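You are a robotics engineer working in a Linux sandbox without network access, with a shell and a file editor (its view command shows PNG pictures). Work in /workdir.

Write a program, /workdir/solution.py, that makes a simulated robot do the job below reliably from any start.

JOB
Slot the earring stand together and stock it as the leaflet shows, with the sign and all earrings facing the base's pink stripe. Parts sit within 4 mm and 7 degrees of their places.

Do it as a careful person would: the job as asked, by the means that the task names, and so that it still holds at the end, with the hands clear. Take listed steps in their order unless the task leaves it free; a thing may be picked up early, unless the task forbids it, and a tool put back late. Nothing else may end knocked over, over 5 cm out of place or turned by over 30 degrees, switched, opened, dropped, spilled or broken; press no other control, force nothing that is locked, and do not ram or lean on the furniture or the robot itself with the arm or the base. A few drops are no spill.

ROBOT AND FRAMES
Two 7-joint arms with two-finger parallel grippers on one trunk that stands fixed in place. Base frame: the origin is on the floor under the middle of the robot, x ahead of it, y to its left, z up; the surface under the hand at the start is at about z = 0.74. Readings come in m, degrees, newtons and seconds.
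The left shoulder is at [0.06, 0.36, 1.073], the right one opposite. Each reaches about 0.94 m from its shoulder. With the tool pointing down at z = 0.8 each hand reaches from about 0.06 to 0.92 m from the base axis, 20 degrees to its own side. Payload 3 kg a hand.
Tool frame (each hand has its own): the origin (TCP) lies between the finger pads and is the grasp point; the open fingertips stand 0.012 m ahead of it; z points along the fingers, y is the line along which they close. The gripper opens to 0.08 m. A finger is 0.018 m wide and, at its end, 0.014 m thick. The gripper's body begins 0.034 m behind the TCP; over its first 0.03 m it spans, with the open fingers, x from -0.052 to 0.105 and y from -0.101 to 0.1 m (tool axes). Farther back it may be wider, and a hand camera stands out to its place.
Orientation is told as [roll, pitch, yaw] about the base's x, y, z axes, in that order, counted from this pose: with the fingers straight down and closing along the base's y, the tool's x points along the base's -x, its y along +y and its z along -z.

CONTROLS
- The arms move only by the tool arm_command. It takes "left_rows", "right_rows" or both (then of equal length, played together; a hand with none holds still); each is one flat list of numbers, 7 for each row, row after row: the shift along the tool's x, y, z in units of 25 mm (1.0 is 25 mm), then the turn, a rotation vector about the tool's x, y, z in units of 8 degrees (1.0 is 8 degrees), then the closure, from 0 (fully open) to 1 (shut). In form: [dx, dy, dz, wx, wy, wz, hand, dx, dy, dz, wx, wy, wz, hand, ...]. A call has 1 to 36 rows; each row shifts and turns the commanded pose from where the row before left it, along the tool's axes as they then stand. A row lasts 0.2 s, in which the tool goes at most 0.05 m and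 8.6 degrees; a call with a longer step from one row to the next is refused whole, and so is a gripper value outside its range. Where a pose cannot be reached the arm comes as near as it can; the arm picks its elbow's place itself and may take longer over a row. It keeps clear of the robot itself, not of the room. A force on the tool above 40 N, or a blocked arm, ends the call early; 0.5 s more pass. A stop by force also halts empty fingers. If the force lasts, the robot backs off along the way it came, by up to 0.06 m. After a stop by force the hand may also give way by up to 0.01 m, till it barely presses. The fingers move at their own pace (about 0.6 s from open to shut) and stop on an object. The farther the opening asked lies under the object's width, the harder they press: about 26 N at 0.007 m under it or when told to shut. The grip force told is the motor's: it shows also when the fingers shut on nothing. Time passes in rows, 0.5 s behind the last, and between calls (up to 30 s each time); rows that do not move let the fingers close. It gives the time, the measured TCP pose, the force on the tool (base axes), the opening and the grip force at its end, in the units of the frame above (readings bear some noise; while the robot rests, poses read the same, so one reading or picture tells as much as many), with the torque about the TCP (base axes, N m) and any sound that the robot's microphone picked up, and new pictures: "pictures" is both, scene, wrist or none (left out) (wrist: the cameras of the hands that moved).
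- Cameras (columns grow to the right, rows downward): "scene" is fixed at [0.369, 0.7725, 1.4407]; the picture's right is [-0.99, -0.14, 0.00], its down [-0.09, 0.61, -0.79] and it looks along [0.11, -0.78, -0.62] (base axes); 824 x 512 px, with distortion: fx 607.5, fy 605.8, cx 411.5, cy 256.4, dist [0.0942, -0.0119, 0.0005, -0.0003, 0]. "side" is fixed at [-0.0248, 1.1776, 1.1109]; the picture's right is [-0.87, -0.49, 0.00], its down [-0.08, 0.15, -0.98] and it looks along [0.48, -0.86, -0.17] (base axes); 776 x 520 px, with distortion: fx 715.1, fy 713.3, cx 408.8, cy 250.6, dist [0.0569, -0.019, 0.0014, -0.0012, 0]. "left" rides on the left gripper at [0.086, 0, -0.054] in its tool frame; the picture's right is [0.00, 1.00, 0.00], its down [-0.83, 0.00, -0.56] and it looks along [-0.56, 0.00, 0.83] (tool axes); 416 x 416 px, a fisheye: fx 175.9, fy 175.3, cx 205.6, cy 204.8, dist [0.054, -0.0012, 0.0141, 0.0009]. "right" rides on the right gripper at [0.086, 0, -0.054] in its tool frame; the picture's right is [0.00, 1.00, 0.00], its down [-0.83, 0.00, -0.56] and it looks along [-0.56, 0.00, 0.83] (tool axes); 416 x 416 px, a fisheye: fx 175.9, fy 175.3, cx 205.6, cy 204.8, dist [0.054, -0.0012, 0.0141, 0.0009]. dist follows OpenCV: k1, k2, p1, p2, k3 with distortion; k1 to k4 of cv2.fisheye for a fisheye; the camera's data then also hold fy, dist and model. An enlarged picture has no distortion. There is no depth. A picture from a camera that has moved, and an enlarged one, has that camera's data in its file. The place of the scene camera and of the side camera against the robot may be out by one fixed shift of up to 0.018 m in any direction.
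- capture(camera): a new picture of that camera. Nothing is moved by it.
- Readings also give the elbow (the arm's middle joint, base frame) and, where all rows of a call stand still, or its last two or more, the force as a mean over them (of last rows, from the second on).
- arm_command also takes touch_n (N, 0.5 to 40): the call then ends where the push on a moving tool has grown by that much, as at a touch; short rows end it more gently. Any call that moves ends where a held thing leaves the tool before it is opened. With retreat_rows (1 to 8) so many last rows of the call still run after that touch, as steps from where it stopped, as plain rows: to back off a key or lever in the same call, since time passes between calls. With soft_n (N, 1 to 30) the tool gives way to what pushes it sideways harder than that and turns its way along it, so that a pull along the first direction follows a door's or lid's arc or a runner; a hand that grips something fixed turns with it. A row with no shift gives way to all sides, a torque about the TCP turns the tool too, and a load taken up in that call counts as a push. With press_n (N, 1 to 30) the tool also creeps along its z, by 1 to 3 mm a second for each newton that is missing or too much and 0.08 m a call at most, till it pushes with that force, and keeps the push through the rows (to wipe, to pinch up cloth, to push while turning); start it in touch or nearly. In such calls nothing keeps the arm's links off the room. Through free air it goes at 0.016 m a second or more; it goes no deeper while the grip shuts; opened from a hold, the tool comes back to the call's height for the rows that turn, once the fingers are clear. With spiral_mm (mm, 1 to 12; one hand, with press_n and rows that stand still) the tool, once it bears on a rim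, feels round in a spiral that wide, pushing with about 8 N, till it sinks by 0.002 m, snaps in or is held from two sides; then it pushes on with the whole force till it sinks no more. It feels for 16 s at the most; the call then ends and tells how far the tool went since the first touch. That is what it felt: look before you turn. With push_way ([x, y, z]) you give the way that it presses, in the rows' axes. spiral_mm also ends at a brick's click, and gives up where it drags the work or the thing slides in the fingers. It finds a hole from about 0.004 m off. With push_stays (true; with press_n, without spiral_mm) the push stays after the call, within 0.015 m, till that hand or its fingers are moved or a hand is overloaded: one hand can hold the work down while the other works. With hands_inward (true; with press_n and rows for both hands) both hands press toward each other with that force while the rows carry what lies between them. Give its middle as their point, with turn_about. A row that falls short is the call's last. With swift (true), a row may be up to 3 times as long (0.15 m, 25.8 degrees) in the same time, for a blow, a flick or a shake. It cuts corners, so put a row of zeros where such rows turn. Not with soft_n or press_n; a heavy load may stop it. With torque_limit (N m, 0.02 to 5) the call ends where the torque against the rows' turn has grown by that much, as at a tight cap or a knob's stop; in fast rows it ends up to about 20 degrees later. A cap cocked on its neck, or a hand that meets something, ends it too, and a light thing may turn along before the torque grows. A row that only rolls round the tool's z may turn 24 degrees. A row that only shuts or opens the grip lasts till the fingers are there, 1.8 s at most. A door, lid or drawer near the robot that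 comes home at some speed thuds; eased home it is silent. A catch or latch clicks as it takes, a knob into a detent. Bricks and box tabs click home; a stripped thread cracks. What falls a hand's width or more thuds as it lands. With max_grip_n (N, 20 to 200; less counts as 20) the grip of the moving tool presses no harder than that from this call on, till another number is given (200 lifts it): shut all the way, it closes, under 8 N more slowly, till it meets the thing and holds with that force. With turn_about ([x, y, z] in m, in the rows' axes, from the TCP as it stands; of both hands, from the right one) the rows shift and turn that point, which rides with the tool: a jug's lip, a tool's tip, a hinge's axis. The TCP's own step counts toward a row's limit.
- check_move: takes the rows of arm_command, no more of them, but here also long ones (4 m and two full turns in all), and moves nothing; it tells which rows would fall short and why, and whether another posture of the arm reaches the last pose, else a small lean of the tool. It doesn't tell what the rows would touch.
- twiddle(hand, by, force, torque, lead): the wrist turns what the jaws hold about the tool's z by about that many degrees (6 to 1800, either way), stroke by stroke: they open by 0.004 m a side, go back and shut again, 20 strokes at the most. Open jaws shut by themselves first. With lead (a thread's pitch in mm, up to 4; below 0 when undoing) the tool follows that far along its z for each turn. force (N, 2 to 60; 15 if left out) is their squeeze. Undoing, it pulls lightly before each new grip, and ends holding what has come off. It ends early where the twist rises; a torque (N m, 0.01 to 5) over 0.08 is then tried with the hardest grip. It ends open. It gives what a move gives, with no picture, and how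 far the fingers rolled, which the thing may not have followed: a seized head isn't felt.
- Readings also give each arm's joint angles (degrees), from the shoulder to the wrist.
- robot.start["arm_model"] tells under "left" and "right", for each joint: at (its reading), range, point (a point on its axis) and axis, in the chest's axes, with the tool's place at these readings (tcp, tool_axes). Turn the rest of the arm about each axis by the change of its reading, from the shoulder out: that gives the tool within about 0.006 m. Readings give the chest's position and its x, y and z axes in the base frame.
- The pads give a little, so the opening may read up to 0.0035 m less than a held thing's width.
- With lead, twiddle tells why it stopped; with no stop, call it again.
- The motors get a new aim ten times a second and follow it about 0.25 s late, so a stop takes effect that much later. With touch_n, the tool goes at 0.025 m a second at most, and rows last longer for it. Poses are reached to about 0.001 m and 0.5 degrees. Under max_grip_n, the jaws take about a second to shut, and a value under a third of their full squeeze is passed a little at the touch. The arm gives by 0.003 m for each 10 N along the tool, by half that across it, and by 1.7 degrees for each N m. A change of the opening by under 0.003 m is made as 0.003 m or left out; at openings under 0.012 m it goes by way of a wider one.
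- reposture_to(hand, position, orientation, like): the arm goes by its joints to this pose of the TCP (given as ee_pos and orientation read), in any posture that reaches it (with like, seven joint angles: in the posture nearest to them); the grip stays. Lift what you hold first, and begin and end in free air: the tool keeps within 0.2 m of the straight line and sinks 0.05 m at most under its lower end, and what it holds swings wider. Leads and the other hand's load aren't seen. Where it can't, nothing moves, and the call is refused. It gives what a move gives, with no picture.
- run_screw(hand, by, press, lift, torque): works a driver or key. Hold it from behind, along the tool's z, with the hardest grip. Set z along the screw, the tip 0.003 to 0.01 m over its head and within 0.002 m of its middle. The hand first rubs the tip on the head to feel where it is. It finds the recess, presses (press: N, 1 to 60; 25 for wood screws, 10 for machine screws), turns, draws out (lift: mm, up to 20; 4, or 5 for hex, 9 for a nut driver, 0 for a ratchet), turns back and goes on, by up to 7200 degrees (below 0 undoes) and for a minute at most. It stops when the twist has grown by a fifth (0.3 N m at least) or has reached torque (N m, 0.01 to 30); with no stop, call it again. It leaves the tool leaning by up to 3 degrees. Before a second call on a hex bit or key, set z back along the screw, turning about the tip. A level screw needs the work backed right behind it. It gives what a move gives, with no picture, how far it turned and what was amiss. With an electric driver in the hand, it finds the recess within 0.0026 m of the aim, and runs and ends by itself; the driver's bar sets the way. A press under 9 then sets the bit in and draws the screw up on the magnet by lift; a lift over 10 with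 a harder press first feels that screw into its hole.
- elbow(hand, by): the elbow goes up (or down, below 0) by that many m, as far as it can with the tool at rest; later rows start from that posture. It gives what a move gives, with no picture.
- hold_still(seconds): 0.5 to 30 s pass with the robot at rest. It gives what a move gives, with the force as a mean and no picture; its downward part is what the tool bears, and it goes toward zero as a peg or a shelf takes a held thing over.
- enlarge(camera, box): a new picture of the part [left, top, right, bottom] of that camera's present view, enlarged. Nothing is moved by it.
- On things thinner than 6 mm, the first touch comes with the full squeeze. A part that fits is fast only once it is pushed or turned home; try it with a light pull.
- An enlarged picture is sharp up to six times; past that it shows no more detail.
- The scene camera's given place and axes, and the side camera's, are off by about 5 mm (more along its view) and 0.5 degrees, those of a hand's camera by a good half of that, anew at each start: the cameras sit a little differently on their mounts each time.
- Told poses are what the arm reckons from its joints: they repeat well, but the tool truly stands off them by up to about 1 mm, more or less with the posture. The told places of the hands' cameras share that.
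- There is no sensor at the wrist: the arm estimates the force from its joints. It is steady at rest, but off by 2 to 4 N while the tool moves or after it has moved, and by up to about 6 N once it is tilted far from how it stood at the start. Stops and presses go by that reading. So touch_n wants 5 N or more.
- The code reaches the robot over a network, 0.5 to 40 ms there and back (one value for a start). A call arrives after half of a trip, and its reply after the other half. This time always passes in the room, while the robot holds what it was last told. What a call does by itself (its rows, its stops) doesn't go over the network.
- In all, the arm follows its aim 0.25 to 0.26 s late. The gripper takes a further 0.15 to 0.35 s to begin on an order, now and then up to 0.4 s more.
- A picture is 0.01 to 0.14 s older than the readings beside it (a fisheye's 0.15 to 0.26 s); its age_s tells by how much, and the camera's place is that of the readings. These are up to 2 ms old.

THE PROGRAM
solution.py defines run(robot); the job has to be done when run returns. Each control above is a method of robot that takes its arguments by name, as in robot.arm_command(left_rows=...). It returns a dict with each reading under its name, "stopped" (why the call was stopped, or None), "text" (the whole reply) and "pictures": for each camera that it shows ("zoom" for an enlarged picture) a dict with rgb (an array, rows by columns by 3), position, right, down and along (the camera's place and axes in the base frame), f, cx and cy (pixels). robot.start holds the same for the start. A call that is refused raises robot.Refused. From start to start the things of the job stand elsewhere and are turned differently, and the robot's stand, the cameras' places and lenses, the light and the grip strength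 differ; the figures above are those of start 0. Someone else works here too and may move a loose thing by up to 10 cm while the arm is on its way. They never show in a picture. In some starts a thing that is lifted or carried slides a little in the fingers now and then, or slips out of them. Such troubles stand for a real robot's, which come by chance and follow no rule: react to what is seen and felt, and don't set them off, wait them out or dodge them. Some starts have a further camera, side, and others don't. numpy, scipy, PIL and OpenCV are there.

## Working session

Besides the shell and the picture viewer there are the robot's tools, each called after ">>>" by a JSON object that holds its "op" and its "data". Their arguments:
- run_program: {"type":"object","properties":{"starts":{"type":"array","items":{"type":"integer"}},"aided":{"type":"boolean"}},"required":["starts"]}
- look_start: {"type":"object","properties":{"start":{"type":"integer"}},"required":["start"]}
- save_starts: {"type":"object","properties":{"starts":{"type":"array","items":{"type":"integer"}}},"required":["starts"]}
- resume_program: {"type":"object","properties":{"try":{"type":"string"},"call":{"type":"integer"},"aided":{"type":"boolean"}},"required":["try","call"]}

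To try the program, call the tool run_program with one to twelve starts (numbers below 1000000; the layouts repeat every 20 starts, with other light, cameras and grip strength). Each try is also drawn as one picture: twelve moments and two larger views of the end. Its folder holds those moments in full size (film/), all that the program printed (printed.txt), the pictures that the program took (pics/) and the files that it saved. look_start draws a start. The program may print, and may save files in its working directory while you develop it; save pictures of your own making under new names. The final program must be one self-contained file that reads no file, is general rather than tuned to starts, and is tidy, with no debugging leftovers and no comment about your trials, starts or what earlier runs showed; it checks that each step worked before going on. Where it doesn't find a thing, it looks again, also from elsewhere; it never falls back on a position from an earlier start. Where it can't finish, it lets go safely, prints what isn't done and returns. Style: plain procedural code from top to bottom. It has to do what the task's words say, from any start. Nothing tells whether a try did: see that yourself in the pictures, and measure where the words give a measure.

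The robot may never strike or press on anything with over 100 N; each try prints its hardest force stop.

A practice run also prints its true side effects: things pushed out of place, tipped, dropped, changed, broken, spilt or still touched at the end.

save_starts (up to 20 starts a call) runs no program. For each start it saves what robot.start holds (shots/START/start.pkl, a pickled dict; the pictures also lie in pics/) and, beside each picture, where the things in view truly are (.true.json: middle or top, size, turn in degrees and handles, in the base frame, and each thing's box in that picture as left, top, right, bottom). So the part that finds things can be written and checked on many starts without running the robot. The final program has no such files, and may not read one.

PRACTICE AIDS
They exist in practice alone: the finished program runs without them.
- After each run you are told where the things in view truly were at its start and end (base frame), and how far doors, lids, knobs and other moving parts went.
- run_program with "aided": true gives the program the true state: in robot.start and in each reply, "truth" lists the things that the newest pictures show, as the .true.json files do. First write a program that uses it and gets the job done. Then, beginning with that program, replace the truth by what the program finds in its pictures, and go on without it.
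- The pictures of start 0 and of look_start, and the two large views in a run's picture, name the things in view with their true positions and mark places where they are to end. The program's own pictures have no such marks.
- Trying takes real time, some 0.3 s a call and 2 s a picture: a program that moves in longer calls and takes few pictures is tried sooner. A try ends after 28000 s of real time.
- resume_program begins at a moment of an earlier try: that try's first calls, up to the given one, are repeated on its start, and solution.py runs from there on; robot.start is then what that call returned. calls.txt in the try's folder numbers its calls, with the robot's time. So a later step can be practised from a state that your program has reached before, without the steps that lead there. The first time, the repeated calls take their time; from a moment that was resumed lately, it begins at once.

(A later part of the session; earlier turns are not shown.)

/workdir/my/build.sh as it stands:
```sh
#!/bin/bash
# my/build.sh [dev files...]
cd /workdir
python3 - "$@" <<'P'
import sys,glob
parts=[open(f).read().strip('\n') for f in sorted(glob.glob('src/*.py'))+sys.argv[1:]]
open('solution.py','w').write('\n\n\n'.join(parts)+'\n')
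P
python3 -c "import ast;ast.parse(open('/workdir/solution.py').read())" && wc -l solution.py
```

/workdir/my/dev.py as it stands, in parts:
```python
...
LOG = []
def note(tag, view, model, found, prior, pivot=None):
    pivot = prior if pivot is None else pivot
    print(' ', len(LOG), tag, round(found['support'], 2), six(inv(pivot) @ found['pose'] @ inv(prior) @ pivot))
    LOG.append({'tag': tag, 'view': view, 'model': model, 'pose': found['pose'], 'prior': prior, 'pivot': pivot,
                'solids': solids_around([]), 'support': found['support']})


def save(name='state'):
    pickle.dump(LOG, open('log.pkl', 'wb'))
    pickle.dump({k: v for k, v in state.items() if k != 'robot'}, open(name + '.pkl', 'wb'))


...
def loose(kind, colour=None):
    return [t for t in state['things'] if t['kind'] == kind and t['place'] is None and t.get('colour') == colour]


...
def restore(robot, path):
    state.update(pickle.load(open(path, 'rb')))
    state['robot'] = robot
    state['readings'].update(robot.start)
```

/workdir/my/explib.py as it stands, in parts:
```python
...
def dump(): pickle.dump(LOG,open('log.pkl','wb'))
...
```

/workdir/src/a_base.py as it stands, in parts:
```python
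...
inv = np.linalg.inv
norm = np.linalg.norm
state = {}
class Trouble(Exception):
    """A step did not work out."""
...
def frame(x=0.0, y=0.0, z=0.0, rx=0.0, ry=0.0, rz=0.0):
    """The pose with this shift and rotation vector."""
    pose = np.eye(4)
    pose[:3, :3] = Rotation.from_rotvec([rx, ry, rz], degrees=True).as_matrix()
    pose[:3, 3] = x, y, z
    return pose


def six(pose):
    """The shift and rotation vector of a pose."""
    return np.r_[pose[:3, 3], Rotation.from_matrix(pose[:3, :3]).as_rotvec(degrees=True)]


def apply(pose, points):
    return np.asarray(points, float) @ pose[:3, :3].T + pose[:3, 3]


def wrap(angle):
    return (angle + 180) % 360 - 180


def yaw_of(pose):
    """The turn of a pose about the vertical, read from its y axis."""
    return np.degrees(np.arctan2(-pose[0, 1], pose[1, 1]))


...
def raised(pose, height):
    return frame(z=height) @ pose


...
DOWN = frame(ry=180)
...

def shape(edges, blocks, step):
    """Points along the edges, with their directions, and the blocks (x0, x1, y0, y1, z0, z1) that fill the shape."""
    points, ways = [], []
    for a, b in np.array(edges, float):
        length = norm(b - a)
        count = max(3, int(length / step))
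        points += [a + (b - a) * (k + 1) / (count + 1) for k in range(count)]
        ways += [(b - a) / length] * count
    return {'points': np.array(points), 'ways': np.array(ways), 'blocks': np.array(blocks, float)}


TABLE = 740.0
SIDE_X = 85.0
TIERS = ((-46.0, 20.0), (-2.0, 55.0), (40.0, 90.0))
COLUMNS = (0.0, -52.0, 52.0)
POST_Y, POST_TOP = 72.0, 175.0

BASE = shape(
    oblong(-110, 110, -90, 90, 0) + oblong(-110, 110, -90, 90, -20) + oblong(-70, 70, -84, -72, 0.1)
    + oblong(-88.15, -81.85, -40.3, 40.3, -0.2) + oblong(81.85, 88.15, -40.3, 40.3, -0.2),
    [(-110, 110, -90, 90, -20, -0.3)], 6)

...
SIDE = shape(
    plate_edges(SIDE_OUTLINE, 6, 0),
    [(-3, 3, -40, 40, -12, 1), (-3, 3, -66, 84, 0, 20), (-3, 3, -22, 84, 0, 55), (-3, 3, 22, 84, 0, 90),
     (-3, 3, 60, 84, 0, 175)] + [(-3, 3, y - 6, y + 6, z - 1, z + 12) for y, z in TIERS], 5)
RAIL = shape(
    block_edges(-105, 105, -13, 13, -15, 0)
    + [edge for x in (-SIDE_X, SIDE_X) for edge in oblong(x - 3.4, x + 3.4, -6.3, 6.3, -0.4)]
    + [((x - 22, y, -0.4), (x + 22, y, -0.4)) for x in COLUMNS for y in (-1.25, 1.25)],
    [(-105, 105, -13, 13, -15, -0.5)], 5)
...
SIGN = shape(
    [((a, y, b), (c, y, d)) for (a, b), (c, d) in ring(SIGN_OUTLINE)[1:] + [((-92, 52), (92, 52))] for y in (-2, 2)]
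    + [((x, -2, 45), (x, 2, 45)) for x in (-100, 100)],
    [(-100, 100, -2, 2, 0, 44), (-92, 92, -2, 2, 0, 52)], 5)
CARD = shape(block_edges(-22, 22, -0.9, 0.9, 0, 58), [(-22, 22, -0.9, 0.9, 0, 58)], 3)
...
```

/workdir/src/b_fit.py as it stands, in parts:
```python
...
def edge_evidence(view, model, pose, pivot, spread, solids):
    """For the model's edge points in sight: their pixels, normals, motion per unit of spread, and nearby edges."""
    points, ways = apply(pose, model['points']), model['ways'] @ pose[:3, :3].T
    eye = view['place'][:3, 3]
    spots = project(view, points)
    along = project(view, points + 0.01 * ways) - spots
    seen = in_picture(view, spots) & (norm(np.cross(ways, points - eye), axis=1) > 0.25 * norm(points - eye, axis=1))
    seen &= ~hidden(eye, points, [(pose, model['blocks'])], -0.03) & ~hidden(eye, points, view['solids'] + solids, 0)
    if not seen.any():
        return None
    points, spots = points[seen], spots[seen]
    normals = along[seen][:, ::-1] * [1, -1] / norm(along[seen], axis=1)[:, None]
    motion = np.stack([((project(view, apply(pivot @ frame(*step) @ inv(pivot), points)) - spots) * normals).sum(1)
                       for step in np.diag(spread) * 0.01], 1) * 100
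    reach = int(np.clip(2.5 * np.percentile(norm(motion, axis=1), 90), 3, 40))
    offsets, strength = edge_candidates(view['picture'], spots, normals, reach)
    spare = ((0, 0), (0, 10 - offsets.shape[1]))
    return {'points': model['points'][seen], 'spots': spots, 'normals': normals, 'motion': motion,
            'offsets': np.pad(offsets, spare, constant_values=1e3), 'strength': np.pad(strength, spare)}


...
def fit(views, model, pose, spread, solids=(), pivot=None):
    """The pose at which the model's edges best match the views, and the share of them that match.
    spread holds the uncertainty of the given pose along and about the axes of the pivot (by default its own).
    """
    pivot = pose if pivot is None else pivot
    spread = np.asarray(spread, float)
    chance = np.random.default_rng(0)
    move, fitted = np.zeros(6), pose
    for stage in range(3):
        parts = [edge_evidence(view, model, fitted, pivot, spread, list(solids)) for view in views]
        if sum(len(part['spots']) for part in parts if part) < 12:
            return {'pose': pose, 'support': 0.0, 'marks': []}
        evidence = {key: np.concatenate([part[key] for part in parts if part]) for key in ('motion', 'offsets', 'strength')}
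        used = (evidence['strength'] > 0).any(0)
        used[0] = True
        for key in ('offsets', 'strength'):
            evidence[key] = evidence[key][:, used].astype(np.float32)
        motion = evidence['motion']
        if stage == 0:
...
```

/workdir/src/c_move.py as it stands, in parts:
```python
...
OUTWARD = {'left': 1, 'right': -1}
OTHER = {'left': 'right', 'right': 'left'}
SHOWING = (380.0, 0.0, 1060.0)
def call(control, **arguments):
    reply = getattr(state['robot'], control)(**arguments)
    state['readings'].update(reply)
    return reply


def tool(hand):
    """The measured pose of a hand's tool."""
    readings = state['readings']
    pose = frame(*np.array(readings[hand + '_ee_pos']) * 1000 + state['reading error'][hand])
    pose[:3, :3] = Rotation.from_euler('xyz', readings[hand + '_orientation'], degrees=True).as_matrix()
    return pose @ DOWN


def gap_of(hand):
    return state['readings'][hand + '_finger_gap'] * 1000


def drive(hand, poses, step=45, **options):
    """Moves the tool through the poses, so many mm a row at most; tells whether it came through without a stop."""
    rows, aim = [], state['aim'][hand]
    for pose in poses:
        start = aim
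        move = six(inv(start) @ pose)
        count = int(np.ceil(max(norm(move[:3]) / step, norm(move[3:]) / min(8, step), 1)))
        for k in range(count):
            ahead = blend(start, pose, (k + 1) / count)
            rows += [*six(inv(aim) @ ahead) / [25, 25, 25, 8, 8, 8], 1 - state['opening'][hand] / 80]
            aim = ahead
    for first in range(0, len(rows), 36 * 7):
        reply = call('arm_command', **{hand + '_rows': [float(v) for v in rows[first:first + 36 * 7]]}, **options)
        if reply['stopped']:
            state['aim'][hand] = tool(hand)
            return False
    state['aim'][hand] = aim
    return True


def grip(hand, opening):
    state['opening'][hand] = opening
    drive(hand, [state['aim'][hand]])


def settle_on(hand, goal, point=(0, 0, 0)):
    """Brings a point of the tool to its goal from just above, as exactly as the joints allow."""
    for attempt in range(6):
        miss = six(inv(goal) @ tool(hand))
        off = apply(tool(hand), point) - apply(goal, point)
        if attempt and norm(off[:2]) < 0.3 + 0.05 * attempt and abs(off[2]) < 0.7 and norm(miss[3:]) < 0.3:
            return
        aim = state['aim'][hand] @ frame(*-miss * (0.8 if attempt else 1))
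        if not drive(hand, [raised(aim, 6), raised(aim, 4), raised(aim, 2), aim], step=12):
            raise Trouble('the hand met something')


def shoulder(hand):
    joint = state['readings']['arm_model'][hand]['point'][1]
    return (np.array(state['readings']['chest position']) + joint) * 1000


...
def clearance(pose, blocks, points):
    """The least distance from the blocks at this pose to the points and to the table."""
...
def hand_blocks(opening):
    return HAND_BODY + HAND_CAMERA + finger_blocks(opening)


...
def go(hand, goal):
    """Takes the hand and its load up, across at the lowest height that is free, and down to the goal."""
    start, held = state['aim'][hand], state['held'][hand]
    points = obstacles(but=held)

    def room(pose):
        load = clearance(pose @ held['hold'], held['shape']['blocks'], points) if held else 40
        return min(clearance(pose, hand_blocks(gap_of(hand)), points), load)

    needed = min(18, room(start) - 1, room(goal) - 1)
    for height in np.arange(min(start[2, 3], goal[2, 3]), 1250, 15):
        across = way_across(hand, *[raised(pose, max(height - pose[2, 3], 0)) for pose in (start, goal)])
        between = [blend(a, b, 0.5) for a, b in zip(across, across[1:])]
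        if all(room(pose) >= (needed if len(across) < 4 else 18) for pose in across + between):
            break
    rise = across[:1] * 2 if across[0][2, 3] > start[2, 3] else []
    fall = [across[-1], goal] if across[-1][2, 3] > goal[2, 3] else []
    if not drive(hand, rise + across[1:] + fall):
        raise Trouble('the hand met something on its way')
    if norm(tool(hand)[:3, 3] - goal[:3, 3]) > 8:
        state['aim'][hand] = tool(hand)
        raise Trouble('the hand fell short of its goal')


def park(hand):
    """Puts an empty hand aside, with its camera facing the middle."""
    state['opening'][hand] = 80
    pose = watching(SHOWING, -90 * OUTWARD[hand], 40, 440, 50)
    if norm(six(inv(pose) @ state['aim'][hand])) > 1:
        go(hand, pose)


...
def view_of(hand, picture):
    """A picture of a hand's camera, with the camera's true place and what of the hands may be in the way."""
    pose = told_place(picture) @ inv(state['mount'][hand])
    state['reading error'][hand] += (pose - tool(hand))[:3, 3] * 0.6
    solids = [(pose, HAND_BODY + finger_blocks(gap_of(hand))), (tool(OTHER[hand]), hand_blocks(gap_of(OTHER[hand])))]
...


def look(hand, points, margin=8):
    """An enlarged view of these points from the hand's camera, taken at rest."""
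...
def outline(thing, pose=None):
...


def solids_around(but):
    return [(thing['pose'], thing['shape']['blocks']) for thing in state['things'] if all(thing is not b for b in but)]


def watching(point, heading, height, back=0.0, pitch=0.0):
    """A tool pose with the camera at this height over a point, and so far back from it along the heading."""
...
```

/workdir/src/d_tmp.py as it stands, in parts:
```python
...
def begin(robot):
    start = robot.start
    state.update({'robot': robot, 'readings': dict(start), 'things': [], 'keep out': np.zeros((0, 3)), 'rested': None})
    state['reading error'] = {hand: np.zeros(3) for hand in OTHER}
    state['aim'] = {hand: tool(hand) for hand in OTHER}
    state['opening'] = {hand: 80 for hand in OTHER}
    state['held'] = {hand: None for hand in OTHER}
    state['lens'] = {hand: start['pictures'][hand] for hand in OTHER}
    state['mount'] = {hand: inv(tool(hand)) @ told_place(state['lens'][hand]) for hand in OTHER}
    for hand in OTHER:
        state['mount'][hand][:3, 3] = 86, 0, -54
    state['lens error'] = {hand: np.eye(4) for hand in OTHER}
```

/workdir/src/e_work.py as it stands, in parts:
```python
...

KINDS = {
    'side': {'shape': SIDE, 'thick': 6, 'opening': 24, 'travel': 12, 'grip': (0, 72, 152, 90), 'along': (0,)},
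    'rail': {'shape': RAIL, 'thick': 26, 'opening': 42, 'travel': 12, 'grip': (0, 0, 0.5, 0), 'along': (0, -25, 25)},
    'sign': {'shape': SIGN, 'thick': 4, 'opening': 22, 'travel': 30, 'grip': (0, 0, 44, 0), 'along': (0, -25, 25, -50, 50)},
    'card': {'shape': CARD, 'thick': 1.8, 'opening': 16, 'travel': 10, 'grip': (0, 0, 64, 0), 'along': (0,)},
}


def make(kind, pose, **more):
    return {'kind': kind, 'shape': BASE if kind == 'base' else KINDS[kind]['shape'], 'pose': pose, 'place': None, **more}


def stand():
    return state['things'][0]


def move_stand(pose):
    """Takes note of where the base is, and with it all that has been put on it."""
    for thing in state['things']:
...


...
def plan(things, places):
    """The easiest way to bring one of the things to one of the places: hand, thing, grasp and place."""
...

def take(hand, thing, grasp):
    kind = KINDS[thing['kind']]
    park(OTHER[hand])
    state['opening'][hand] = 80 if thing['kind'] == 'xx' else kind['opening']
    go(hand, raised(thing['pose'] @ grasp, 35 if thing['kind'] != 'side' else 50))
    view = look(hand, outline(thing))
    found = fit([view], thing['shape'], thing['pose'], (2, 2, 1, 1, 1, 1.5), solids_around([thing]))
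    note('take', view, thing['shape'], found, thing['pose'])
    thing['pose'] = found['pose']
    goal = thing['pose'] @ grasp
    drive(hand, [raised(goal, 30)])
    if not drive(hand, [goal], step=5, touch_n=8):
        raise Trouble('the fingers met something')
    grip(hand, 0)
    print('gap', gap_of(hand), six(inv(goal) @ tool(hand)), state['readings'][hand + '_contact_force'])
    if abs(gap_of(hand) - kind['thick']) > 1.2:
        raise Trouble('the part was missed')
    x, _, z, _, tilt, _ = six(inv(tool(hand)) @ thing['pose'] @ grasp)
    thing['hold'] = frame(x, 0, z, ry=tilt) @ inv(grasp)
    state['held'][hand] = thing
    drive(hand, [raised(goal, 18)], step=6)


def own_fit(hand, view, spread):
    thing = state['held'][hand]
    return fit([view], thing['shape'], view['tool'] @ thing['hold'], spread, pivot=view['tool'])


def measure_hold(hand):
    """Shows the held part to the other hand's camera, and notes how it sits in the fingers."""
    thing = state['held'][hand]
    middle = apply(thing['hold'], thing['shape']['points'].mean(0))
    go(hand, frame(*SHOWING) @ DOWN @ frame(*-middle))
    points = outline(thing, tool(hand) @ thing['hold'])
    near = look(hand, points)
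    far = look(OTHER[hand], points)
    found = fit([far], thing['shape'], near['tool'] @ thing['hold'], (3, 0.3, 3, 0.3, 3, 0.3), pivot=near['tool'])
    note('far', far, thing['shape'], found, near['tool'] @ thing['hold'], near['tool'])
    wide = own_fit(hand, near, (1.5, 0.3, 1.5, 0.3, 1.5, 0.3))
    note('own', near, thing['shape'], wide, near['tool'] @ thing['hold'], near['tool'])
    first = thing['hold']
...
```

View /workdir/my/a.png

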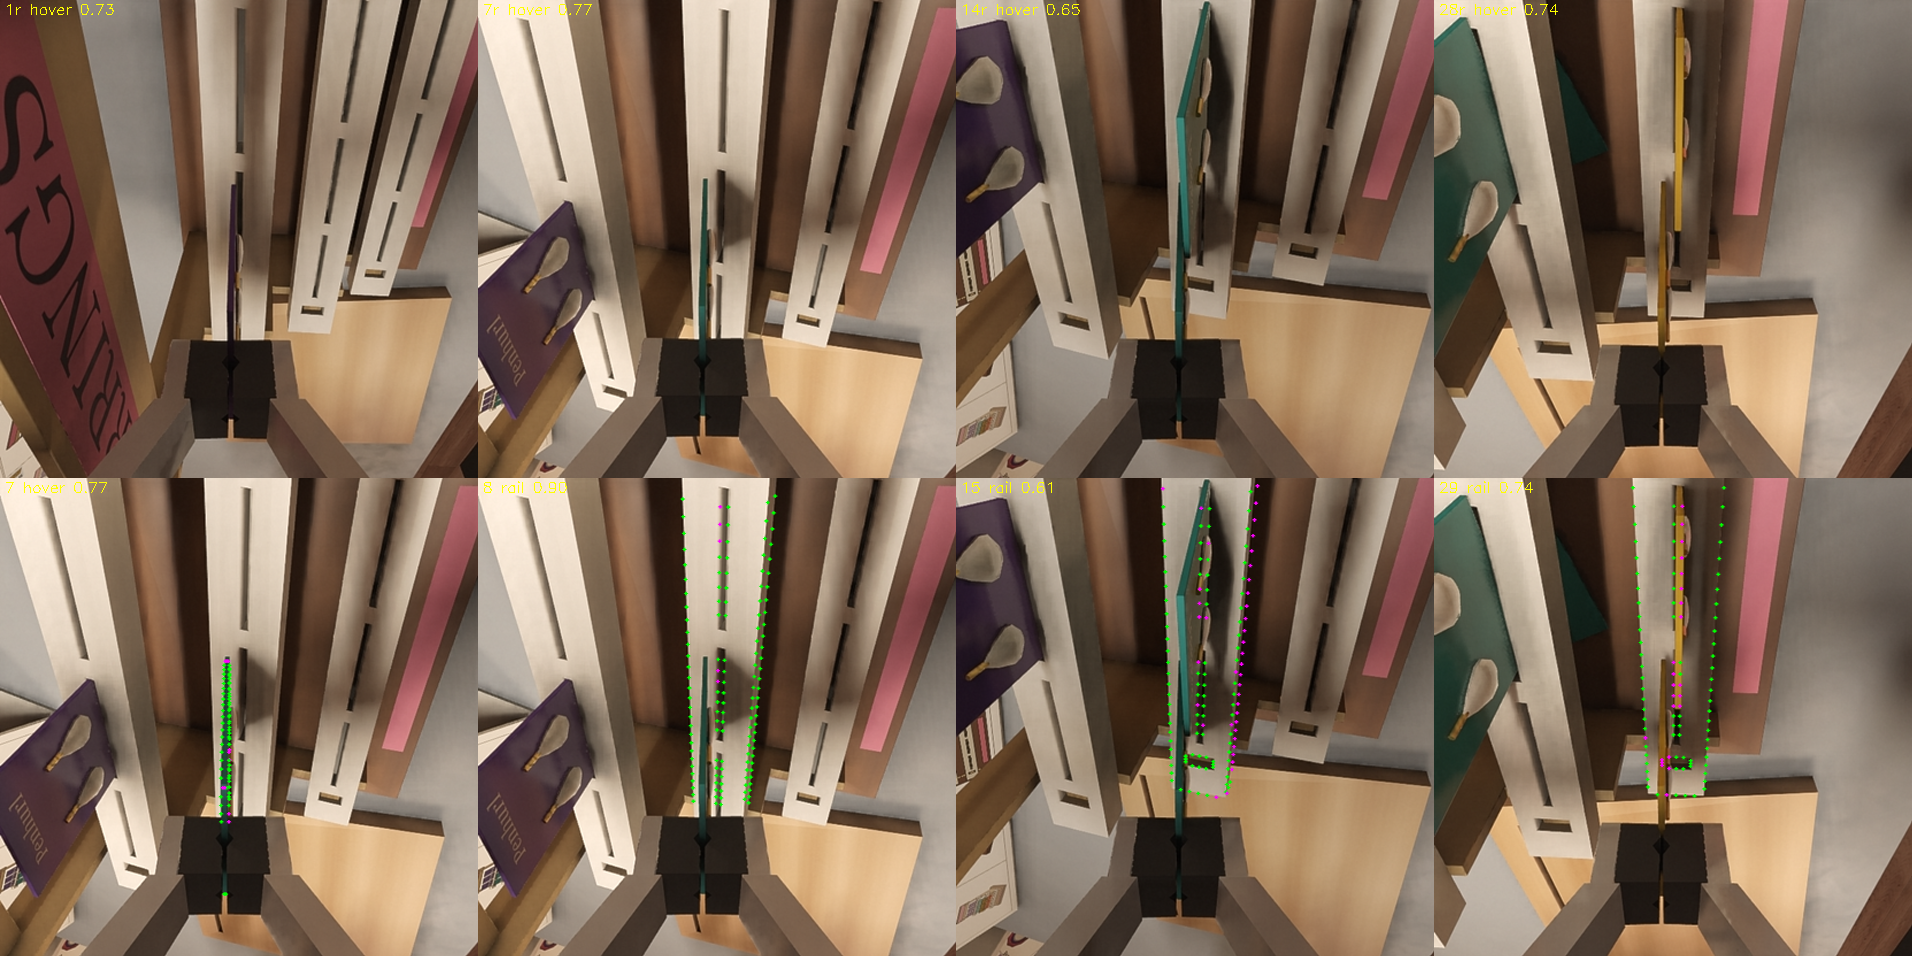

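```bash
cd /workdir && python3 - <<'E'
s=open('src/a_base.py').read()
s=s.replace('''def shape(edges, blocks, step):
    """Points along the edges, with their directions, and the blocks (x0, x1, y0, y1, z0, z1) that fill the shape."""
    points, ways = [], []
    for a, b in np.array(edges, float):
        length = norm(b - a)
        count = max(3, int(length / step))
        points += [a + (b - a) * (k + 1) / (count + 1) for k in range(count)]
        ways += [(b - a) / length] * count
    return {'points': np.array(points), 'ways': np.array(ways), 'blocks': np.array(blocks, float)}
''','''def shape(edges, blocks, step):
    """Points along the edges, with their directions, and the blocks (x0, x1, y0, y1, z0, z1) that fill the shape."""
    points, ways = [], []
    for a, b in np.array(edges, float):
        length = norm(b - a)
        count = max(3, int(length / step))
        points += [a + (b - a) * (k + 1) / (count + 1) for k in range(count)]
        ways += [(b - a) / length] * count
    return {'points': np.array(points), 'ways': np.array(ways), 'solids': [(np.eye(4), np.array(blocks, float))]}


def joined(parts):
    """One shape made of several (pose, shape)."""
    return {'points': np.concatenate([apply(pose, part['points']) for pose, part in parts]),
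            'ways': np.concatenate([part['ways'] @ pose[:3, :3].T for pose, part in parts]),
            'solids': [solid for pose, part in parts for solid in solids_of(part, pose)]}


def solids_of(model, pose):
    return [(pose @ place, blocks) for place, blocks in model['solids']]
''')
open('src/a_base.py','w').write(s)
s=open('src/b_fit.py').read()
s=s.replace("[(pose, model['blocks'])], -0.03)","solids_of(model, pose), -0.03)").replace("if part) < 12:","if part) < 3:")
open('src/b_fit.py','w').write(s)
s=open('src/c_move.py').read()
s=s.replace("load = clearance(pose @ held['hold'], held['shape']['blocks'], points) if held else 40","load = clearance(*solids_of(held['shape'], pose @ held['hold'])[0], points) if held else 40")
s=s.replace("return [(thing['pose'], thing['shape']['blocks']) for thing in state['things'] if all(thing is not b for b in but)]",
"return [solid for thing in state['things'] if all(thing is not b for b in but)\n            for solid in solids_of(thing['shape'], thing['pose'])]")
i=s.index("def settle_on"); j=s.index("def shoulder")
s=s[:i]+'''def settle_on(hand, goal, tolerance, point=(0, 0, 0)):
    """Brings a point of the tool to its goal from just above, as exactly as the joints allow."""
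    for attempt in range(6):
        miss = six(inv(goal) @ tool(hand))
        off = apply(tool(hand), point) - apply(goal, point)
        if max(norm(off[:2]), abs(off[2]) / 2, norm(miss[3:])) < tolerance + 0.04 * attempt:
            return
        aim = state['aim'][hand] @ frame(*-miss * (0.8 if norm(miss) < 3 else 1))
        if not drive(hand, [raised(aim, 6), raised(aim, 4), raised(aim, 2), aim], step=12):
            raise Trouble('the hand met something')


'''+s[j:]
s=s.replace('''    if norm(tool(hand)[:3, 3] - goal[:3, 3]) > 8:
        state['aim'][hand] = tool(hand)
        raise''','''    state['aim'][hand] = tool(hand)
    if norm(tool(hand)[:3, 3] - goal[:3, 3]) > 8:
        raise''')
s=s.replace("if norm(six(inv(pose) @ state['aim'][hand])) > 1:","if norm(six(inv(pose) @ tool(hand))) > 10:")
open('src/c_move.py','w').write(s)

s=open('src/e_work.py').read()
i=s.index("def take(")
s=s[:i]+'''def take(hand, thing, grasp):
    kind = KINDS[thing['kind']]
    park(OTHER[hand])
    state['opening'][hand] = kind['opening']
    goal = thing['pose'] @ grasp
    aside = -40 * np.sign(goal[:2, 1] @ goal[:2, 3])
    go(hand, raised(goal, kind['hover']) @ frame(y=aside))
    view = look(hand, outline(thing), margin=15)
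    found = fit([view], thing['shape'], thing['pose'], kind['spread'], solids_around([thing]) + state['trays'])
    note('take', view, thing['shape'], found, thing['pose'])
    thing['pose'] = found['pose']
    if thing['kind'] != 'rail':
        foot = apply(thing['pose'], (0, 0, 5))
        thing['pose'] = frame(*foot, rz=yaw_of(thing['pose'])) @ frame(z=-5)
    goal = thing['pose'] @ grasp
    drive(hand, [raised(goal, kind['hover'] - 10)] * 2)
    if not drive(hand, [goal], step=5, touch_n=8):
        raise Trouble('the fingers met something')
    settle_on(hand, goal, 0.5)
    grip(hand, 0)
    print('gap', gap_of(hand), six(inv(goal) @ tool(hand)), state['readings'][hand + '_contact_force'])
    if abs(gap_of(hand) - kind['thick']) > 1.2:
        raise Trouble('the part was missed')
    x, _, z, _, tilt, _ = six(inv(tool(hand)) @ thing['pose'] @ grasp)
    thing['hold'] = frame(x, 0, z, ry=tilt) @ inv(grasp)
    state['held'][hand] = thing
    drive(hand, [raised(state['aim'][hand], 18)], step=6)


def own_fit(view, thing, shift, turn):
    """How a held part sits in the fingers, by the hand's own camera.

    That camera sees a plate edge on: its long edges tell where it is across, its corners where it is along.
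    """
    model, pose = thing['shape'], view['tool'] @ thing['hold']
    found = fit([view], model, pose, (0, 0.4, 0, 0.3, 0, 0.3), pivot=view['tool'])
    across = abs(model['ways'] @ thing['hold'][1, :3]) > 0.9
    corners = {**model, 'points': model['points'][across].repeat(3, 0), 'ways': model['ways'][across].repeat(3, 0)}
    ends = fit([view], corners, found['pose'], (shift, 0, shift, 0, turn, 0), pivot=view['tool'])
    note('own %.2f' % found['support'], view, corners, ends, pose, view['tool'])
    return inv(view['tool']) @ ends['pose'], min(found['support'], ends['support'])


def measure_hold(hand):
    """Shows the held part to the other hand's camera, and notes how it sits in the fingers."""
    thing = state['held'][hand]
    middle = apply(thing['hold'], thing['shape']['points'].mean(0))
    go(hand, frame(*SHOWING) @ DOWN @ frame(*-middle))
    points = outline(thing, tool(hand) @ thing['hold'])
    near = look(hand, points)
    far = look(OTHER[hand], points)
    found = fit([far], thing['shape'], near['tool'] @ thing['hold'], (3, 0, 3, 0, 3, 0), pivot=near['tool'])
    note('far', far, thing['shape'], found, near['tool'] @ thing['hold'], near['tool'])
    thing['hold'] = inv(near['tool']) @ found['pose']
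    thing['hold'], support = own_fit(near, thing, 1.0, 0.1)


def locate_stand(view, but=None):
    """Corrects the stand's pose from a view of it."""
    frame_parts = [thing for thing in state['things']
                   if thing['place'] is not None and thing['kind'] in ('base', 'side', 'rail') and thing is not but]
    model = joined([(thing['place'], thing['shape']) for thing in frame_parts])
    found = fit([view], model, stand()['pose'], (2, 2, 0.7, 0.05, 0.05, 0.7), solids_around(frame_parts))
    note('stand', view, model, found, stand()['pose'])
    move_stand(found['pose'])


def hover(hand, pose, points):
    """Takes the held part to a pose above its place, and looks at it and at these points of the stand."""
    thing = state['held'][hand]
    go(hand, pose @ inv(thing['hold']))
    view = look(hand, np.r_[outline(thing, pose), points], margin=20)
    thing['hold'], support = own_fit(view, thing, 0.5, 0.05)
    thing['pose'] = view['tool'] @ thing['hold']
    locate_stand(view)
    return view


def put(hand, place):
    thing = state['held'][hand]
    kind = KINDS[thing['kind']]
    for attempt in range(4):
        hover(hand, raised(stand()['pose'] @ place, kind['travel'] + 10), outline(thing, stand()['pose'] @ place))
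        goal = stand()['pose'] @ place @ inv(thing['hold'])
        settle_on(hand, raised(goal, kind['travel'] + 2.5), 0.3, apply(thing['hold'], (0, 0, 0)))
        print('settled', six(inv(stand()['pose'] @ place) @ tool(hand) @ thing['hold']))
        through = drive(hand, [raised(state['aim'][hand], -kind['travel'] - 2.5)], step=2.5, touch_n=8)
        off = six(inv(stand()['pose'] @ place) @ tool(hand) @ thing['hold'])
        print('down', through, off, state['readings'][hand + '_contact_force'], state['readings']['time'])
        if off[2] < 3:
            break
    grip(hand, kind['opening'] - 8)
    state['held'][hand], thing['place'] = None, place
    move_stand(stand()['pose'])
    drive(hand, [raised(state['aim'][hand], 45)], step=15)
    view = look(hand, outline(thing), margin=20)
    locate_stand(view, thing)
    found = fit([view], thing['shape'], thing['pose'], (1, 1, 2, 1, 1, 1), solids_around([thing]))
    note('after', view, thing['shape'], found, thing['pose'])


SLOT_DEPTH = 10
LOOSE = 6


def card_entry(slot, lean):
    """The pose of a card that leans forward by so much, with its lower edge as deep in the slot as it will go."""
    depth = min(1.2 + 0.45 / np.tan(np.radians(lean)), 5)
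    return slot @ frame(z=-1, rx=lean) @ frame(z=1 - depth)


def card_finish(slot, hold, lean):
    """The tool pose at which the tip of the opened front finger has pushed a card upright in its slot."""
    tip = apply(inv(hold), (0, 0, 12))[2]
    return slot @ frame(0, -0.7, 58 - SLOT_DEPTH - 3.5, rx=lean) @ frame(0, LOOSE / 2, -tip) @ inv(hold)


def least_lean(pose_at, points):
    for lean in np.arange(3, 35.0):
        if all(clearance(raised(pose_at(lean), up), hand_blocks(LOOSE), points) > 2.5 for up in (0, 5, 10, 15, 25)):
            return lean
    raise Trouble('there is no room for the hand')


def put_card(hand, rail, column):
    card = state['held'][hand]
    points = np.concatenate([outline(thing) for thing in state['things'] if thing['kind'] != 'side' and thing is not card])

    def slot():
        return rail['pose'] @ frame(rz=round(wrap(yaw_of(stand()['pose']) - yaw_of(rail['pose'])) / 180) * 180) @ frame(column)

    lean = least_lean(lambda lean: card_entry(slot(), lean) @ inv(card['hold']), points)
    for attempt in range(3):
        view = hover(hand, raised(card_entry(slot(), lean), 14), outline(rail))
        found = fit([view], RAIL, rail['pose'], (0.25, 0.25, 0.1, 0.05, 0.02, 0.1), solids_around([rail]))
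        note('rail', view, RAIL, found, rail['pose'])
        rail['pose'] = found['pose']
        entry = card_entry(slot(), lean)
        depth = slot()[2, 3] - entry[2, 3]
        settle_on(hand, raised(entry, depth + 2.5) @ inv(card['hold']), 0.3, apply(card['hold'], (0, 0, 0)))
        above = (tool(hand) @ card['hold'] - entry)[2, 3]
        print('lean', lean, 'settled', six(inv(entry) @ raised(tool(hand), -above) @ card['hold']), state['readings'][hand + '_contact_force'])
        through = drive(hand, [raised(state['aim'][hand], -above - 0.3)], step=1.5, touch_n=8)
        off = six(inv(entry) @ tool(hand) @ card['hold'])
        print('down', through, round(depth, 1), off, state['readings'][hand + '_contact_force'], state['readings']['time'])
        if off[2] < depth - 1.2:
            break
    grip(hand, LOOSE)
    bias = inv(tool(hand)) @ state['aim'][hand]
    if lean > 4:
        last = least_lean(lambda lean: card_finish(slot(), card['hold'], lean), points)
        print('last lean', last, gap_of(hand))
        drive(hand, [card_finish(slot(), card['hold'], max(last, lean)) @ bias], step=2.5)
    state['held'][hand], card['place'] = None, inv(stand()['pose']) @ slot() @ frame(z=-SLOT_DEPTH)
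    card['pose'] = slot() @ frame(z=-SLOT_DEPTH)
    drive(hand, [state['aim'][hand] @ frame(z=-25)], step=8)
    drive(hand, [frame(*slot()[:3, 1] * -45) @ state['aim'][hand] @ frame(z=-10)])
    view = look(hand, outline(card), margin=20)
    found = fit([view], CARD, card['pose'], (1.5, 0.5, 3, 2, 4, 0.5), solids_around([card]))
    note('after', view, CARD, found, card['pose'])
'''
i=s.index("KINDS = {"); j=s.index("def make")
s=s[:i]+'''KINDS = {
    'side': {'shape': SIDE, 'thick': 6, 'opening': 24, 'travel': 12, 'grip': (0, 72, 152, 90), 'along': (0,),
             'hover': 60, 'spread': (2, 2, 0.7, 0.2, 0.5, 1.5)},
    'rail': {'shape': RAIL, 'thick': 26, 'opening': 42, 'travel': 12, 'grip': (0, 0, 0.5, 0), 'along': (0, -25, 25),
             'hover': 55, 'spread': (2, 2, 1, 1, 1, 1.5)},
    'sign': {'shape': SIGN, 'thick': 4, 'opening': 22, 'travel': 30, 'grip': (0, 0, 44, 0),
             'along': (0, -25, 25, -50, 50), 'hover': 45, 'spread': (2, 2, 0.7, 1, 0.1, 1.5)},
    'card': {'shape': CARD, 'thick': 1.8, 'opening': 16, 'travel': 10, 'grip': (0, 0, 64, 0), 'along': (0,),
             'hover': 35, 'spread': (2, 2, 0.5, 2, 0.2, 1.5)},
}


'''+s[j:]
open('src/e_work.py','w').write(s)
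s=open('src/d_tmp.py').read()
s=s.replace("'things': [],","'things': [], 'trays': [],")
open('src/d_tmp.py','w').write(s)
E
cat > my/r2.py <<'E'

def run(robot):
    restore(robot, '/workdir/runs/008_start0/state.pkl')
    state['trays'] = [(frame(479, -331, 758), [(-90, 90, -190, 90, -18, 0)])]
    for t in state['things']:
        t['shape'] = BASE if t['kind'] == 'base' else KINDS[t['kind']]['shape']
    rails = sorted([t for t in state['things'] if t['kind'] == 'rail'], key=lambda t: -t['pose'][2, 3])
    try:
        for rail, colour in zip(rails, ('purple', 'teal', 'yellow')):
            for column in COLUMNS:
                cost, hand, thing, grasp, place = plan(loose('card', colour), [frame(column, *rail['place'][1:3, 3] - [0, 10])])
                print(colour, hand, round(cost, 2), six(grasp @ DOWN), state['readings']['time'])
                take(hand, thing, grasp)
                measure_hold(hand)
                put_card(hand, rail, column)
        go('right', frame(340, -430, 1080) @ DOWN)
        go('left', frame(200, 550, 1080) @ DOWN)
    finally:
        save()
E
my/build.sh my/dev.py my/r2.py
```

```text
825 solution.py
```

>>> {"op": "resume_program", "data": {"try": "runs/008_start0", "call": 162, "aided": true}}

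```text
start 0: the program ran to its end; ended at 538 s after 261 calls; force stops 0; side effects: none; picture: runs/010_start0/film.png
truly, at the start (base frame, m): stand base middle [0.489, -0.088, 0.75], turned -88.0 degrees; stepped side middle [0.489, -0.438, 0.839], turned -89.0 degrees; stepped side middle [0.49, -0.488, 0.839], turned -89.0 degrees; teal display card middle [0.428, -0.277, 0.777], turned -89.0 degrees; purple display card middle [0.429, -0.332, 0.777], turned -89.0 degrees; yellow display card middle [0.43, -0.387, 0.777], turned -89.0 degrees; yellow display card middle [0.478, -0.276, 0.777], turned -89.0 degrees; teal display card middle [0.479, -0.331, 0.777], turned -89.0 degrees; purple display card middle [0.48, -0.386, 0.777], turned -89.0 degrees; purple display card middle [0.528, -0.276, 0.777], turned -89.0 degrees; yellow display card middle [0.529, -0.331, 0.777], turned -89.0 degrees; teal display card middle [0.53, -0.385, 0.777], turned -89.0 degrees; card rail middle [0.368, 0.175, 0.761], turned -82.0 degrees; card rail middle [0.422, 0.183, 0.761], turned -82.0 degrees; card rail middle [0.477, 0.191, 0.761], turned -82.0 degrees; header sign middle [0.531, 0.199, 0.77], turned -82.0 degrees
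truly, at the end (base frame, m): stand base middle [0.489, -0.088, 0.75], turned -88.0 degrees; stepped side middle [0.496, -0.003, 0.841], turned -88.0 degrees; stepped side middle [0.501, -0.173, 0.841], turned -88.0 degrees; teal display card middle [0.486, -0.088, 0.849], turned -88.0 degrees; purple display card middle [0.531, -0.088, 0.884], turned -88.0 degrees; yellow display card middle [0.442, -0.09, 0.814], turned -88.0 degrees; yellow display card middle [0.442, -0.038, 0.814], turned -88.0 degrees; teal display card middle [0.485, -0.036, 0.849], turned -88.0 degrees; purple display card middle [0.529, -0.036, 0.884], turned -88.0 degrees; purple display card middle [0.532, -0.14, 0.884], turned -88.0 degrees; yellow display card middle [0.445, -0.142, 0.814], turned -88.0 degrees; teal display card middle [0.488, -0.14, 0.849], turned -88.0 degrees; card rail middle [0.444, -0.089, 0.787], turned -88.0 degrees; card rail middle [0.488, -0.088, 0.822], turned -88.0 degrees; card rail middle [0.53, -0.087, 0.857], turned -88.0 degrees; header sign middle [0.561, -0.086, 0.931], turned -88.0 degrees
] [0.4, -0.6, 1.9]
  48 far 0.85 [-0.26  0.   -1.08 -0.   -0.11 -0.  ]
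  49 own 0.79 0.93 [ 0.33 -0.08  0.53  0.14  0.12  0.49]
  50 own 0.82 0.89 [ 0.11 -0.06  0.08  0.17 -0.04  0.1 ]
  51 stand 0.83 [-0.09 -0.05  0.13 -0.02  0.1   0.03]
  52 rail 0.89 [-0.56 -0.05  0.05  0.   -0.    0.06]
lean 16.0 settled [ 0.03 -0.02  0.01 -0.19 -0.1   0.12] [0.8, 0.1, 0.9]
down True 2.7 [ 0.33  0.16 -0.08 -0.19 -0.1   0.12] [0.8, 0.3, 1.0] 432.5
last lean 20.0 6.4
  53 after 0.92 [ 0.72  0.73 -0.67  4.4   0.   -0.18]
yellow right 0.42 [  0.   0.  64.   0.  -0. 180.] 438.6
  54 take 0.76 [ 0.   -0.28 -0.6  -1.79  0.   -0.65]
gap 1.1 [-0.24 -0.02  0.07 -0.2   0.1   0.15] [0.9, -0.2, 1.5]
  55 far 0.88 [-0.91  0.   -1.16  0.   -0.03  0.  ]
  56 own 0.71 0.97 [ 0.77 -0.15  0.68 -0.09 -0.14  0.61]
  57 own 0.53 0.88 [ 0.14 -0.12  0.23  0.04 -0.01 -0.04]
  58 stand 0.82 [ 0.47  0.25  0.03  0.02 -0.03  0.  ]
  59 rail 0.77 [ 0.07  0.03  0.02  0.01 -0.   -0.09]
lean 10.0 settled [ 0.07  0.31 -0.05 -0.07 -0.02 -0.05] [1.3, 0.8, 0.9]
down True 3.7 [-0.13  0.03 -0.48 -0.17 -0.02 -0.05] [2.4, 0.6, 1.5] 465.1
last lean 13.0 6.4
  60 after 0.81 [-0.33  0.21 -0.73  0.3   0.29 -0.17]
yellow right 0.46 [  0.   0.  64.   0.  -0. 180.] 470.9
  61 take 0.78 [ 0.54 -0.17 -0.35 -1.91  0.07 -0.69]
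gap 1.1 [-0.09  0.37  0.61 -0.2   0.3  -0.19] [0.9, 0.5, 1.9]
  62 far 0.82 [-0.69  0.   -0.91 -0.   -0.19  0.  ]
  63 own 0.78 0.97 [ 0.89 -0.05  0.78  0.22 -0.11  0.42]
  64 own 0.57 0.83 [ 0.19  0.3   0.26 -0.27 -0.   -0.34]
  65 stand 0.84 [-0.02 -0.44 -0.15  0.06  0.   -0.03]
  66 rail 0.85 [ 0.08 -0.11 -0.02  0.01  0.    0.02]
lean 10.0 settled [-0.18  0.1  -0.02 -0.04  0.11 -0.12] [0.8, 0.3, 0.9]
down True 3.7 [ 0.1  -0.25 -0.83 -0.04  0.12 -0.02] [0.3, 0.8, 1.4] 491.9
last lean 13.0 6.7
  67 after 0.78 [-0.22  0.4  -0.45  0.22  0.12 -0.54]
yellow right 0.46 [  0.   0.  64.   0.  -0. 180.] 498.0
  68 take 0.76 [-0.41 -0.18 -0.42 -1.93  0.02 -0.68]
gap 1.1 [-0.25 -0.2   0.59 -0.   -0.3  -0.18] [0.1, 0.3, 1.4]
  69 far 0.89 [-0.67  0.   -1.07  0.   -0.15 -0.  ]
  70 own 0.70 0.98 [ 1.19 -0.02  0.46  0.14 -0.02  0.43]
  71 own 0.82 0.81 [-0.3  -0.12  0.26  0.14 -0.02  0.17]
  72 stand 0.78 [-0.12  0.26  0.31 -0.04  0.06  0.1 ]
  73 rail 0.81 [ 0.14  0.06 -0.02  0.01  0.   -0.24]
lean 11.0 settled [-0.29 -0.21  0.04 -0.16  0.06  0.  ] [0.2, 0.4, 1.5]
down True 3.5 [ 0.03 -0.29 -0.87 -0.16  0.05 -0.1 ] [0.4, 1.2, 1.8] 524.8
last lean 13.0 6.4
  74 after 0.8 [ 0.44  0.43 -0.41  0.2  -0.05 -0.36]
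```

View /workdir/runs/010_start0/film.png

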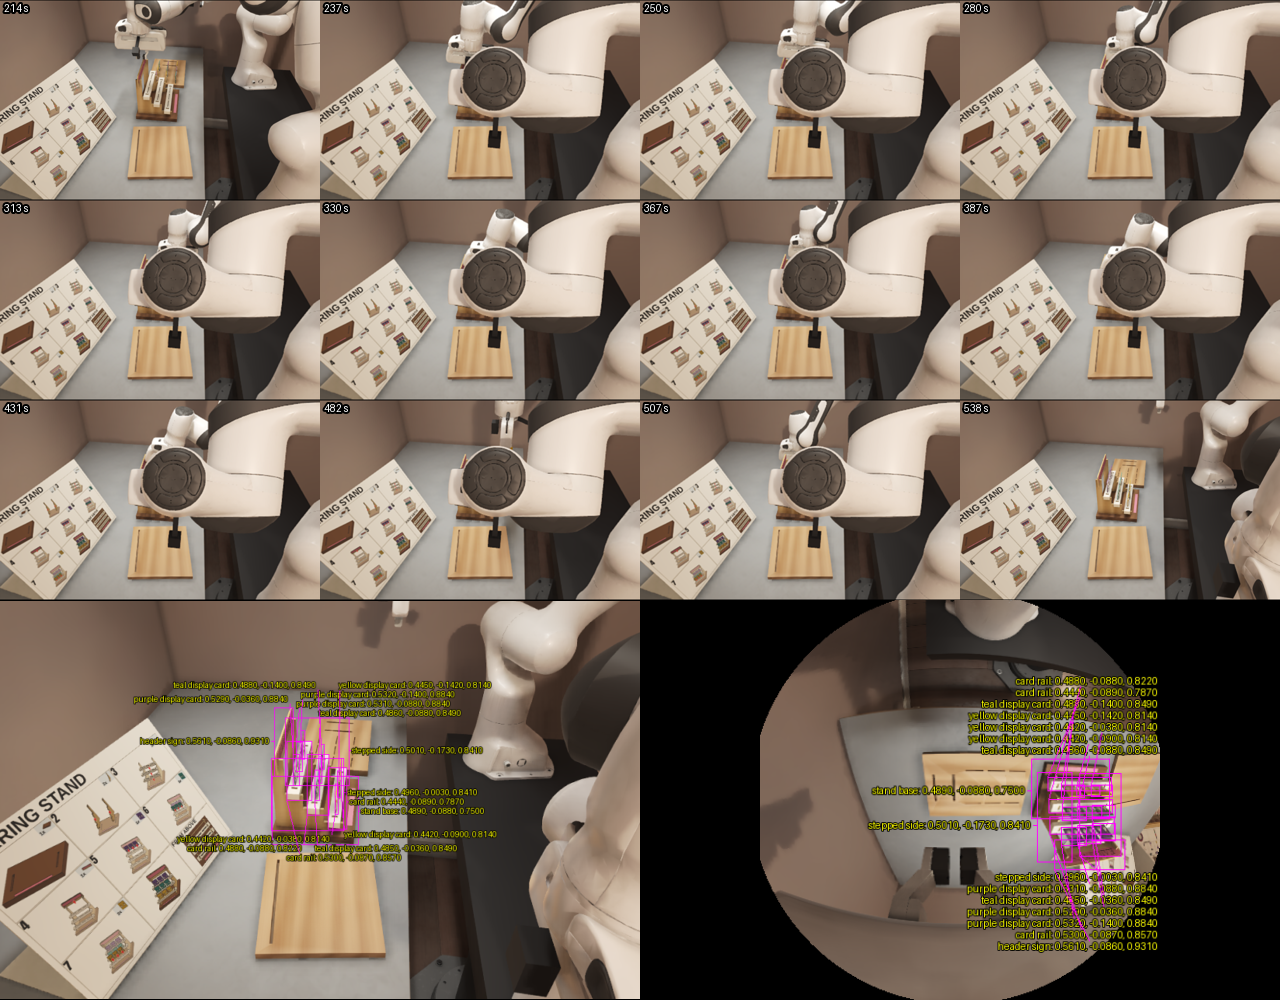

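```bash
cd /workdir; head -62 runs/010_start0/printed.txt | cut -c1-110
```

```text
purple right 0.46 [  0.   0.  64.   0.  -0. 180.] 217.1
  0 take 0.83 [-0.35 -0.18 -0.7  -1.8   0.03 -0.57]
gap 1.4 [ 0.19 -0.2  -0.06  0.1   0.2   0.13] [0.1, -0.1, 1.6]
  1 far 0.82 [ 0.1  -0.   -1.21  0.   -0.12  0.  ]
  2 own 0.72 0.94 [ 0.49 -0.04  0.58  0.07 -0.13  0.48]
  3 own 0.50 0.91 [ 0.16 -0.09  0.07 -0.26  0.01 -0.32]
  4 stand 0.88 [ 0.11 -0.23 -0.25 -0.09 -0.06 -0.33]
  5 rail 0.94 [-0.31  0.02  0.01  0.    0.   -0.01]
lean 4.0 settled [-0.54 -0.4   0.03 -0.17 -0.02 -0.13] [0.1, 0.3, 0.4]
down True 5.0 [-0.25 -0.72 -0.25 -0.17 -0.02 -0.13] [0.3, 0.8, 1.3] 245.5
  6 after 0.88 [ 0.54  0.83 -0.65  4.35  0.07 -0.21]
purple right 0.5 [  0.   0.  64.   0.  -0. 180.] 250.2
  7 take 0.82 [ 0.14 -0.46 -0.68 -1.85  0.05 -0.58]
gap 0.8 [ 0.19 -0.2  -1.07 -0.    0.2   0.12] [0.3, 0.1, 1.1]
  8 far 0.89 [-0.14 -0.   -1.43  0.   -0.12 -0.  ]
  9 own 0.78 0.94 [ 0.51 -0.06  0.82  0.15 -0.1   0.46]
  10 own 0.70 0.78 [-0.01  0.03 -0.49 -0.1   0.01 -0.2 ]
  11 stand 0.81 [ 0.05 -0.26 -0.32 -0.02  0.01 -0.06]
  12 rail 0.85 [-0.08  0.12  0.01  0.    0.   -0.01]
lean 3.0 settled [-0.1  -0.15  0.01  0.08 -0.14 -0.07] [1.3, 0.2, -0.3]
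down True 5.0 [ 0.08 -0.7  -0.87  0.08 -0.04 -0.08] [0.8, 0.9, -0.1] 273.1
  13 after 0.91 [-0.34  0.28 -1.17  3.51  0.48  0.16]
purple right 0.5 [  0.   0.  64.   0.  -0. 180.] 277.6
  14 take 0.79 [-0.6  -0.28 -0.46 -1.84  0.05 -0.61]
gap 1.4 [-0.11 -0.26  0.22  0.1  -0.1   0.09] [-0.2, -0.2, 1.0]
  15 far 0.85 [-0.31 -0.   -1.03 -0.    0.12 -0.  ]
  16 own 0.72 0.9 [ 0.25 -0.1   0.66 -0.01  0.02  0.55]
  17 own 0.74 0.91 [ 0.1  -0.22  0.05 -0.18 -0.02  0.19]
  18 stand 0.83 [-0.11  0.27 -0.18 -0.    0.01  0.02]
  19 rail 0.83 [ 0.31 -0.33  0.03  0.   -0.   -0.01]
lean 4.0 settled [ 0.22  0.19 -0.01  0.24 -0.23  0.29] [1.0, 0.1, 1.5]
down True 5.0 [-0.07  0.56 -0.68  0.24 -0.23  0.29] [0.7, -1.0, 1.1] 304.9
  20 after 0.88 [ 0.68  0.83 -0.49  4.23 -0.18  0.03]
teal right 0.44 [  0.   0.  64.   0.  -0. 180.] 309.2
  21 take 0.82 [-0.23  0.21 -0.47 -1.79  0.09 -0.57]
gap 1.4 [0.08 0.06 0.15 0.2  0.2  0.13] [0.4, 0.3, 0.5]
  22 far 0.86 [ 0.02 -0.   -0.97 -0.   -0.14  0.  ]
  23 own 0.70 0.96 [ 0.62 -0.11  0.65 -0.05 -0.13  0.56]
  24 own 0.68 0.79 [-0.03  0.03  0.08 -0.42  0.02 -0.6 ]
  25 stand 0.85 [ 0.35 -0.27  0.38  0.   -0.02  0.06]
  26 rail 0.9 [-0.49  0.16  0.01  0.01  0.   -0.03]
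lean 16.0 settled [ 0.17  0.06 -0.02  0.05 -0.1  -0.22] [1.8, 1.2, -0.3]
down True 2.7 [-0.14  0.51  1.54  0.16  0.   -0.25] [0.6, 0.1, 4.5] 336.6
  27 own 0.76 0.9 [-0.04  0.16  0.02  0.28  0.   -0.49]
  28 stand 0.85 [-0.11  0.08  0.22 -0.01  0.01 -0.01]
  29 rail 0.9 [-0.45  0.2   0.    0.01  0.   -0.05]
lean 16.0 settled [ 0.37 -0.11  0.03 -0.06  0.01 -0.05] [-0.1, 1.3, 0.8]
down True 2.7 [ 0.32  0.8   2.11  0.04 -0.21 -0.09] [-2.1, 1.1, 8.1] 345.2
  30 own 0.62 0.91 [ 0.09  0.19  0.06  0.24  0.   -0.24]
  31 stand 0.84 [ 0.05 -0.03 -0.18 -0.02 -0.   -0.01]
  32 rail 0.92 [-0.45  0.23  0.01  0.01  0.   -0.05]
lean 16.0 settled [-0.13 -0.29  0.08 -0.3   0.33 -0.2 ] [0.4, 0.7, 0.6]
down True 2.7 [-0.36 -0.32  0.67 -0.2   0.35 -0.1 ] [-0.4, 0.3, 3.8] 356.3
last lean 20.0 6.4
  33 after 0.87 [-0.19  0.56 -0.51  4.41  0.15 -0.1 ]
teal right 0.48 [  0.   0.  64.   0.  -0. 180.] 362.7
  34 take 0.79 [ 0.14 -0.44 -0.68 -1.88  0.03 -0.61]
gap 1.1 [-0.23  0.28  0.13  0.1  -0.1   0.19] [0.2, 0.1, 1.9]
  35 far 0.82 [-0.27  0.   -1.41  0.   -0.12  0.  ]
  36 own 0.77 0.86 [ 1.05 -0.03  0.55  0.21 -0.    0.42]
  37 own 0.68 0.89 [-0.08  0.31 -0.07 -0.36  0.01 -0.28]
  38 stand 0.81 [-0.23 -0.16 -0.3  -0.01 -0.03  0.  ]
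```

```bash
cd /workdir && cat > my/r3.py <<'E'

def run(robot):
    begin(robot)
    for hand in OTHER:
        drive(hand, [raised(tool(hand), max(1100 - tool(hand)[2, 3], 0))])
    for hand in OTHER:
        go(hand, watching((250, 260 * OUTWARD[hand], TABLE), 0, 400, 0, 15))
    for hand in OTHER:
        for x, y in ((520, 0), (520, 330 * OUTWARD[hand])) + (((900, 250),) if hand == 'left' else ()):
            view = look(hand, [(x + a, y + b, z) for a in (-230, 260) for b in (-190, 190) for z in (740, 850)], margin=0)
            LOG.append({'tag': hand, 'view': view})
    for hand in OTHER:
        LOG.append({'tag': hand, 'view': view_of(hand, call('capture', camera=hand)['pictures'][hand])})
    LOG.append({'truth': robot.start['truth']})
    pickle.dump(LOG, open('log.pkl', 'wb'))
E
my/build.sh my/dev.py my/r3.py
```

```text
821 solution.py
```

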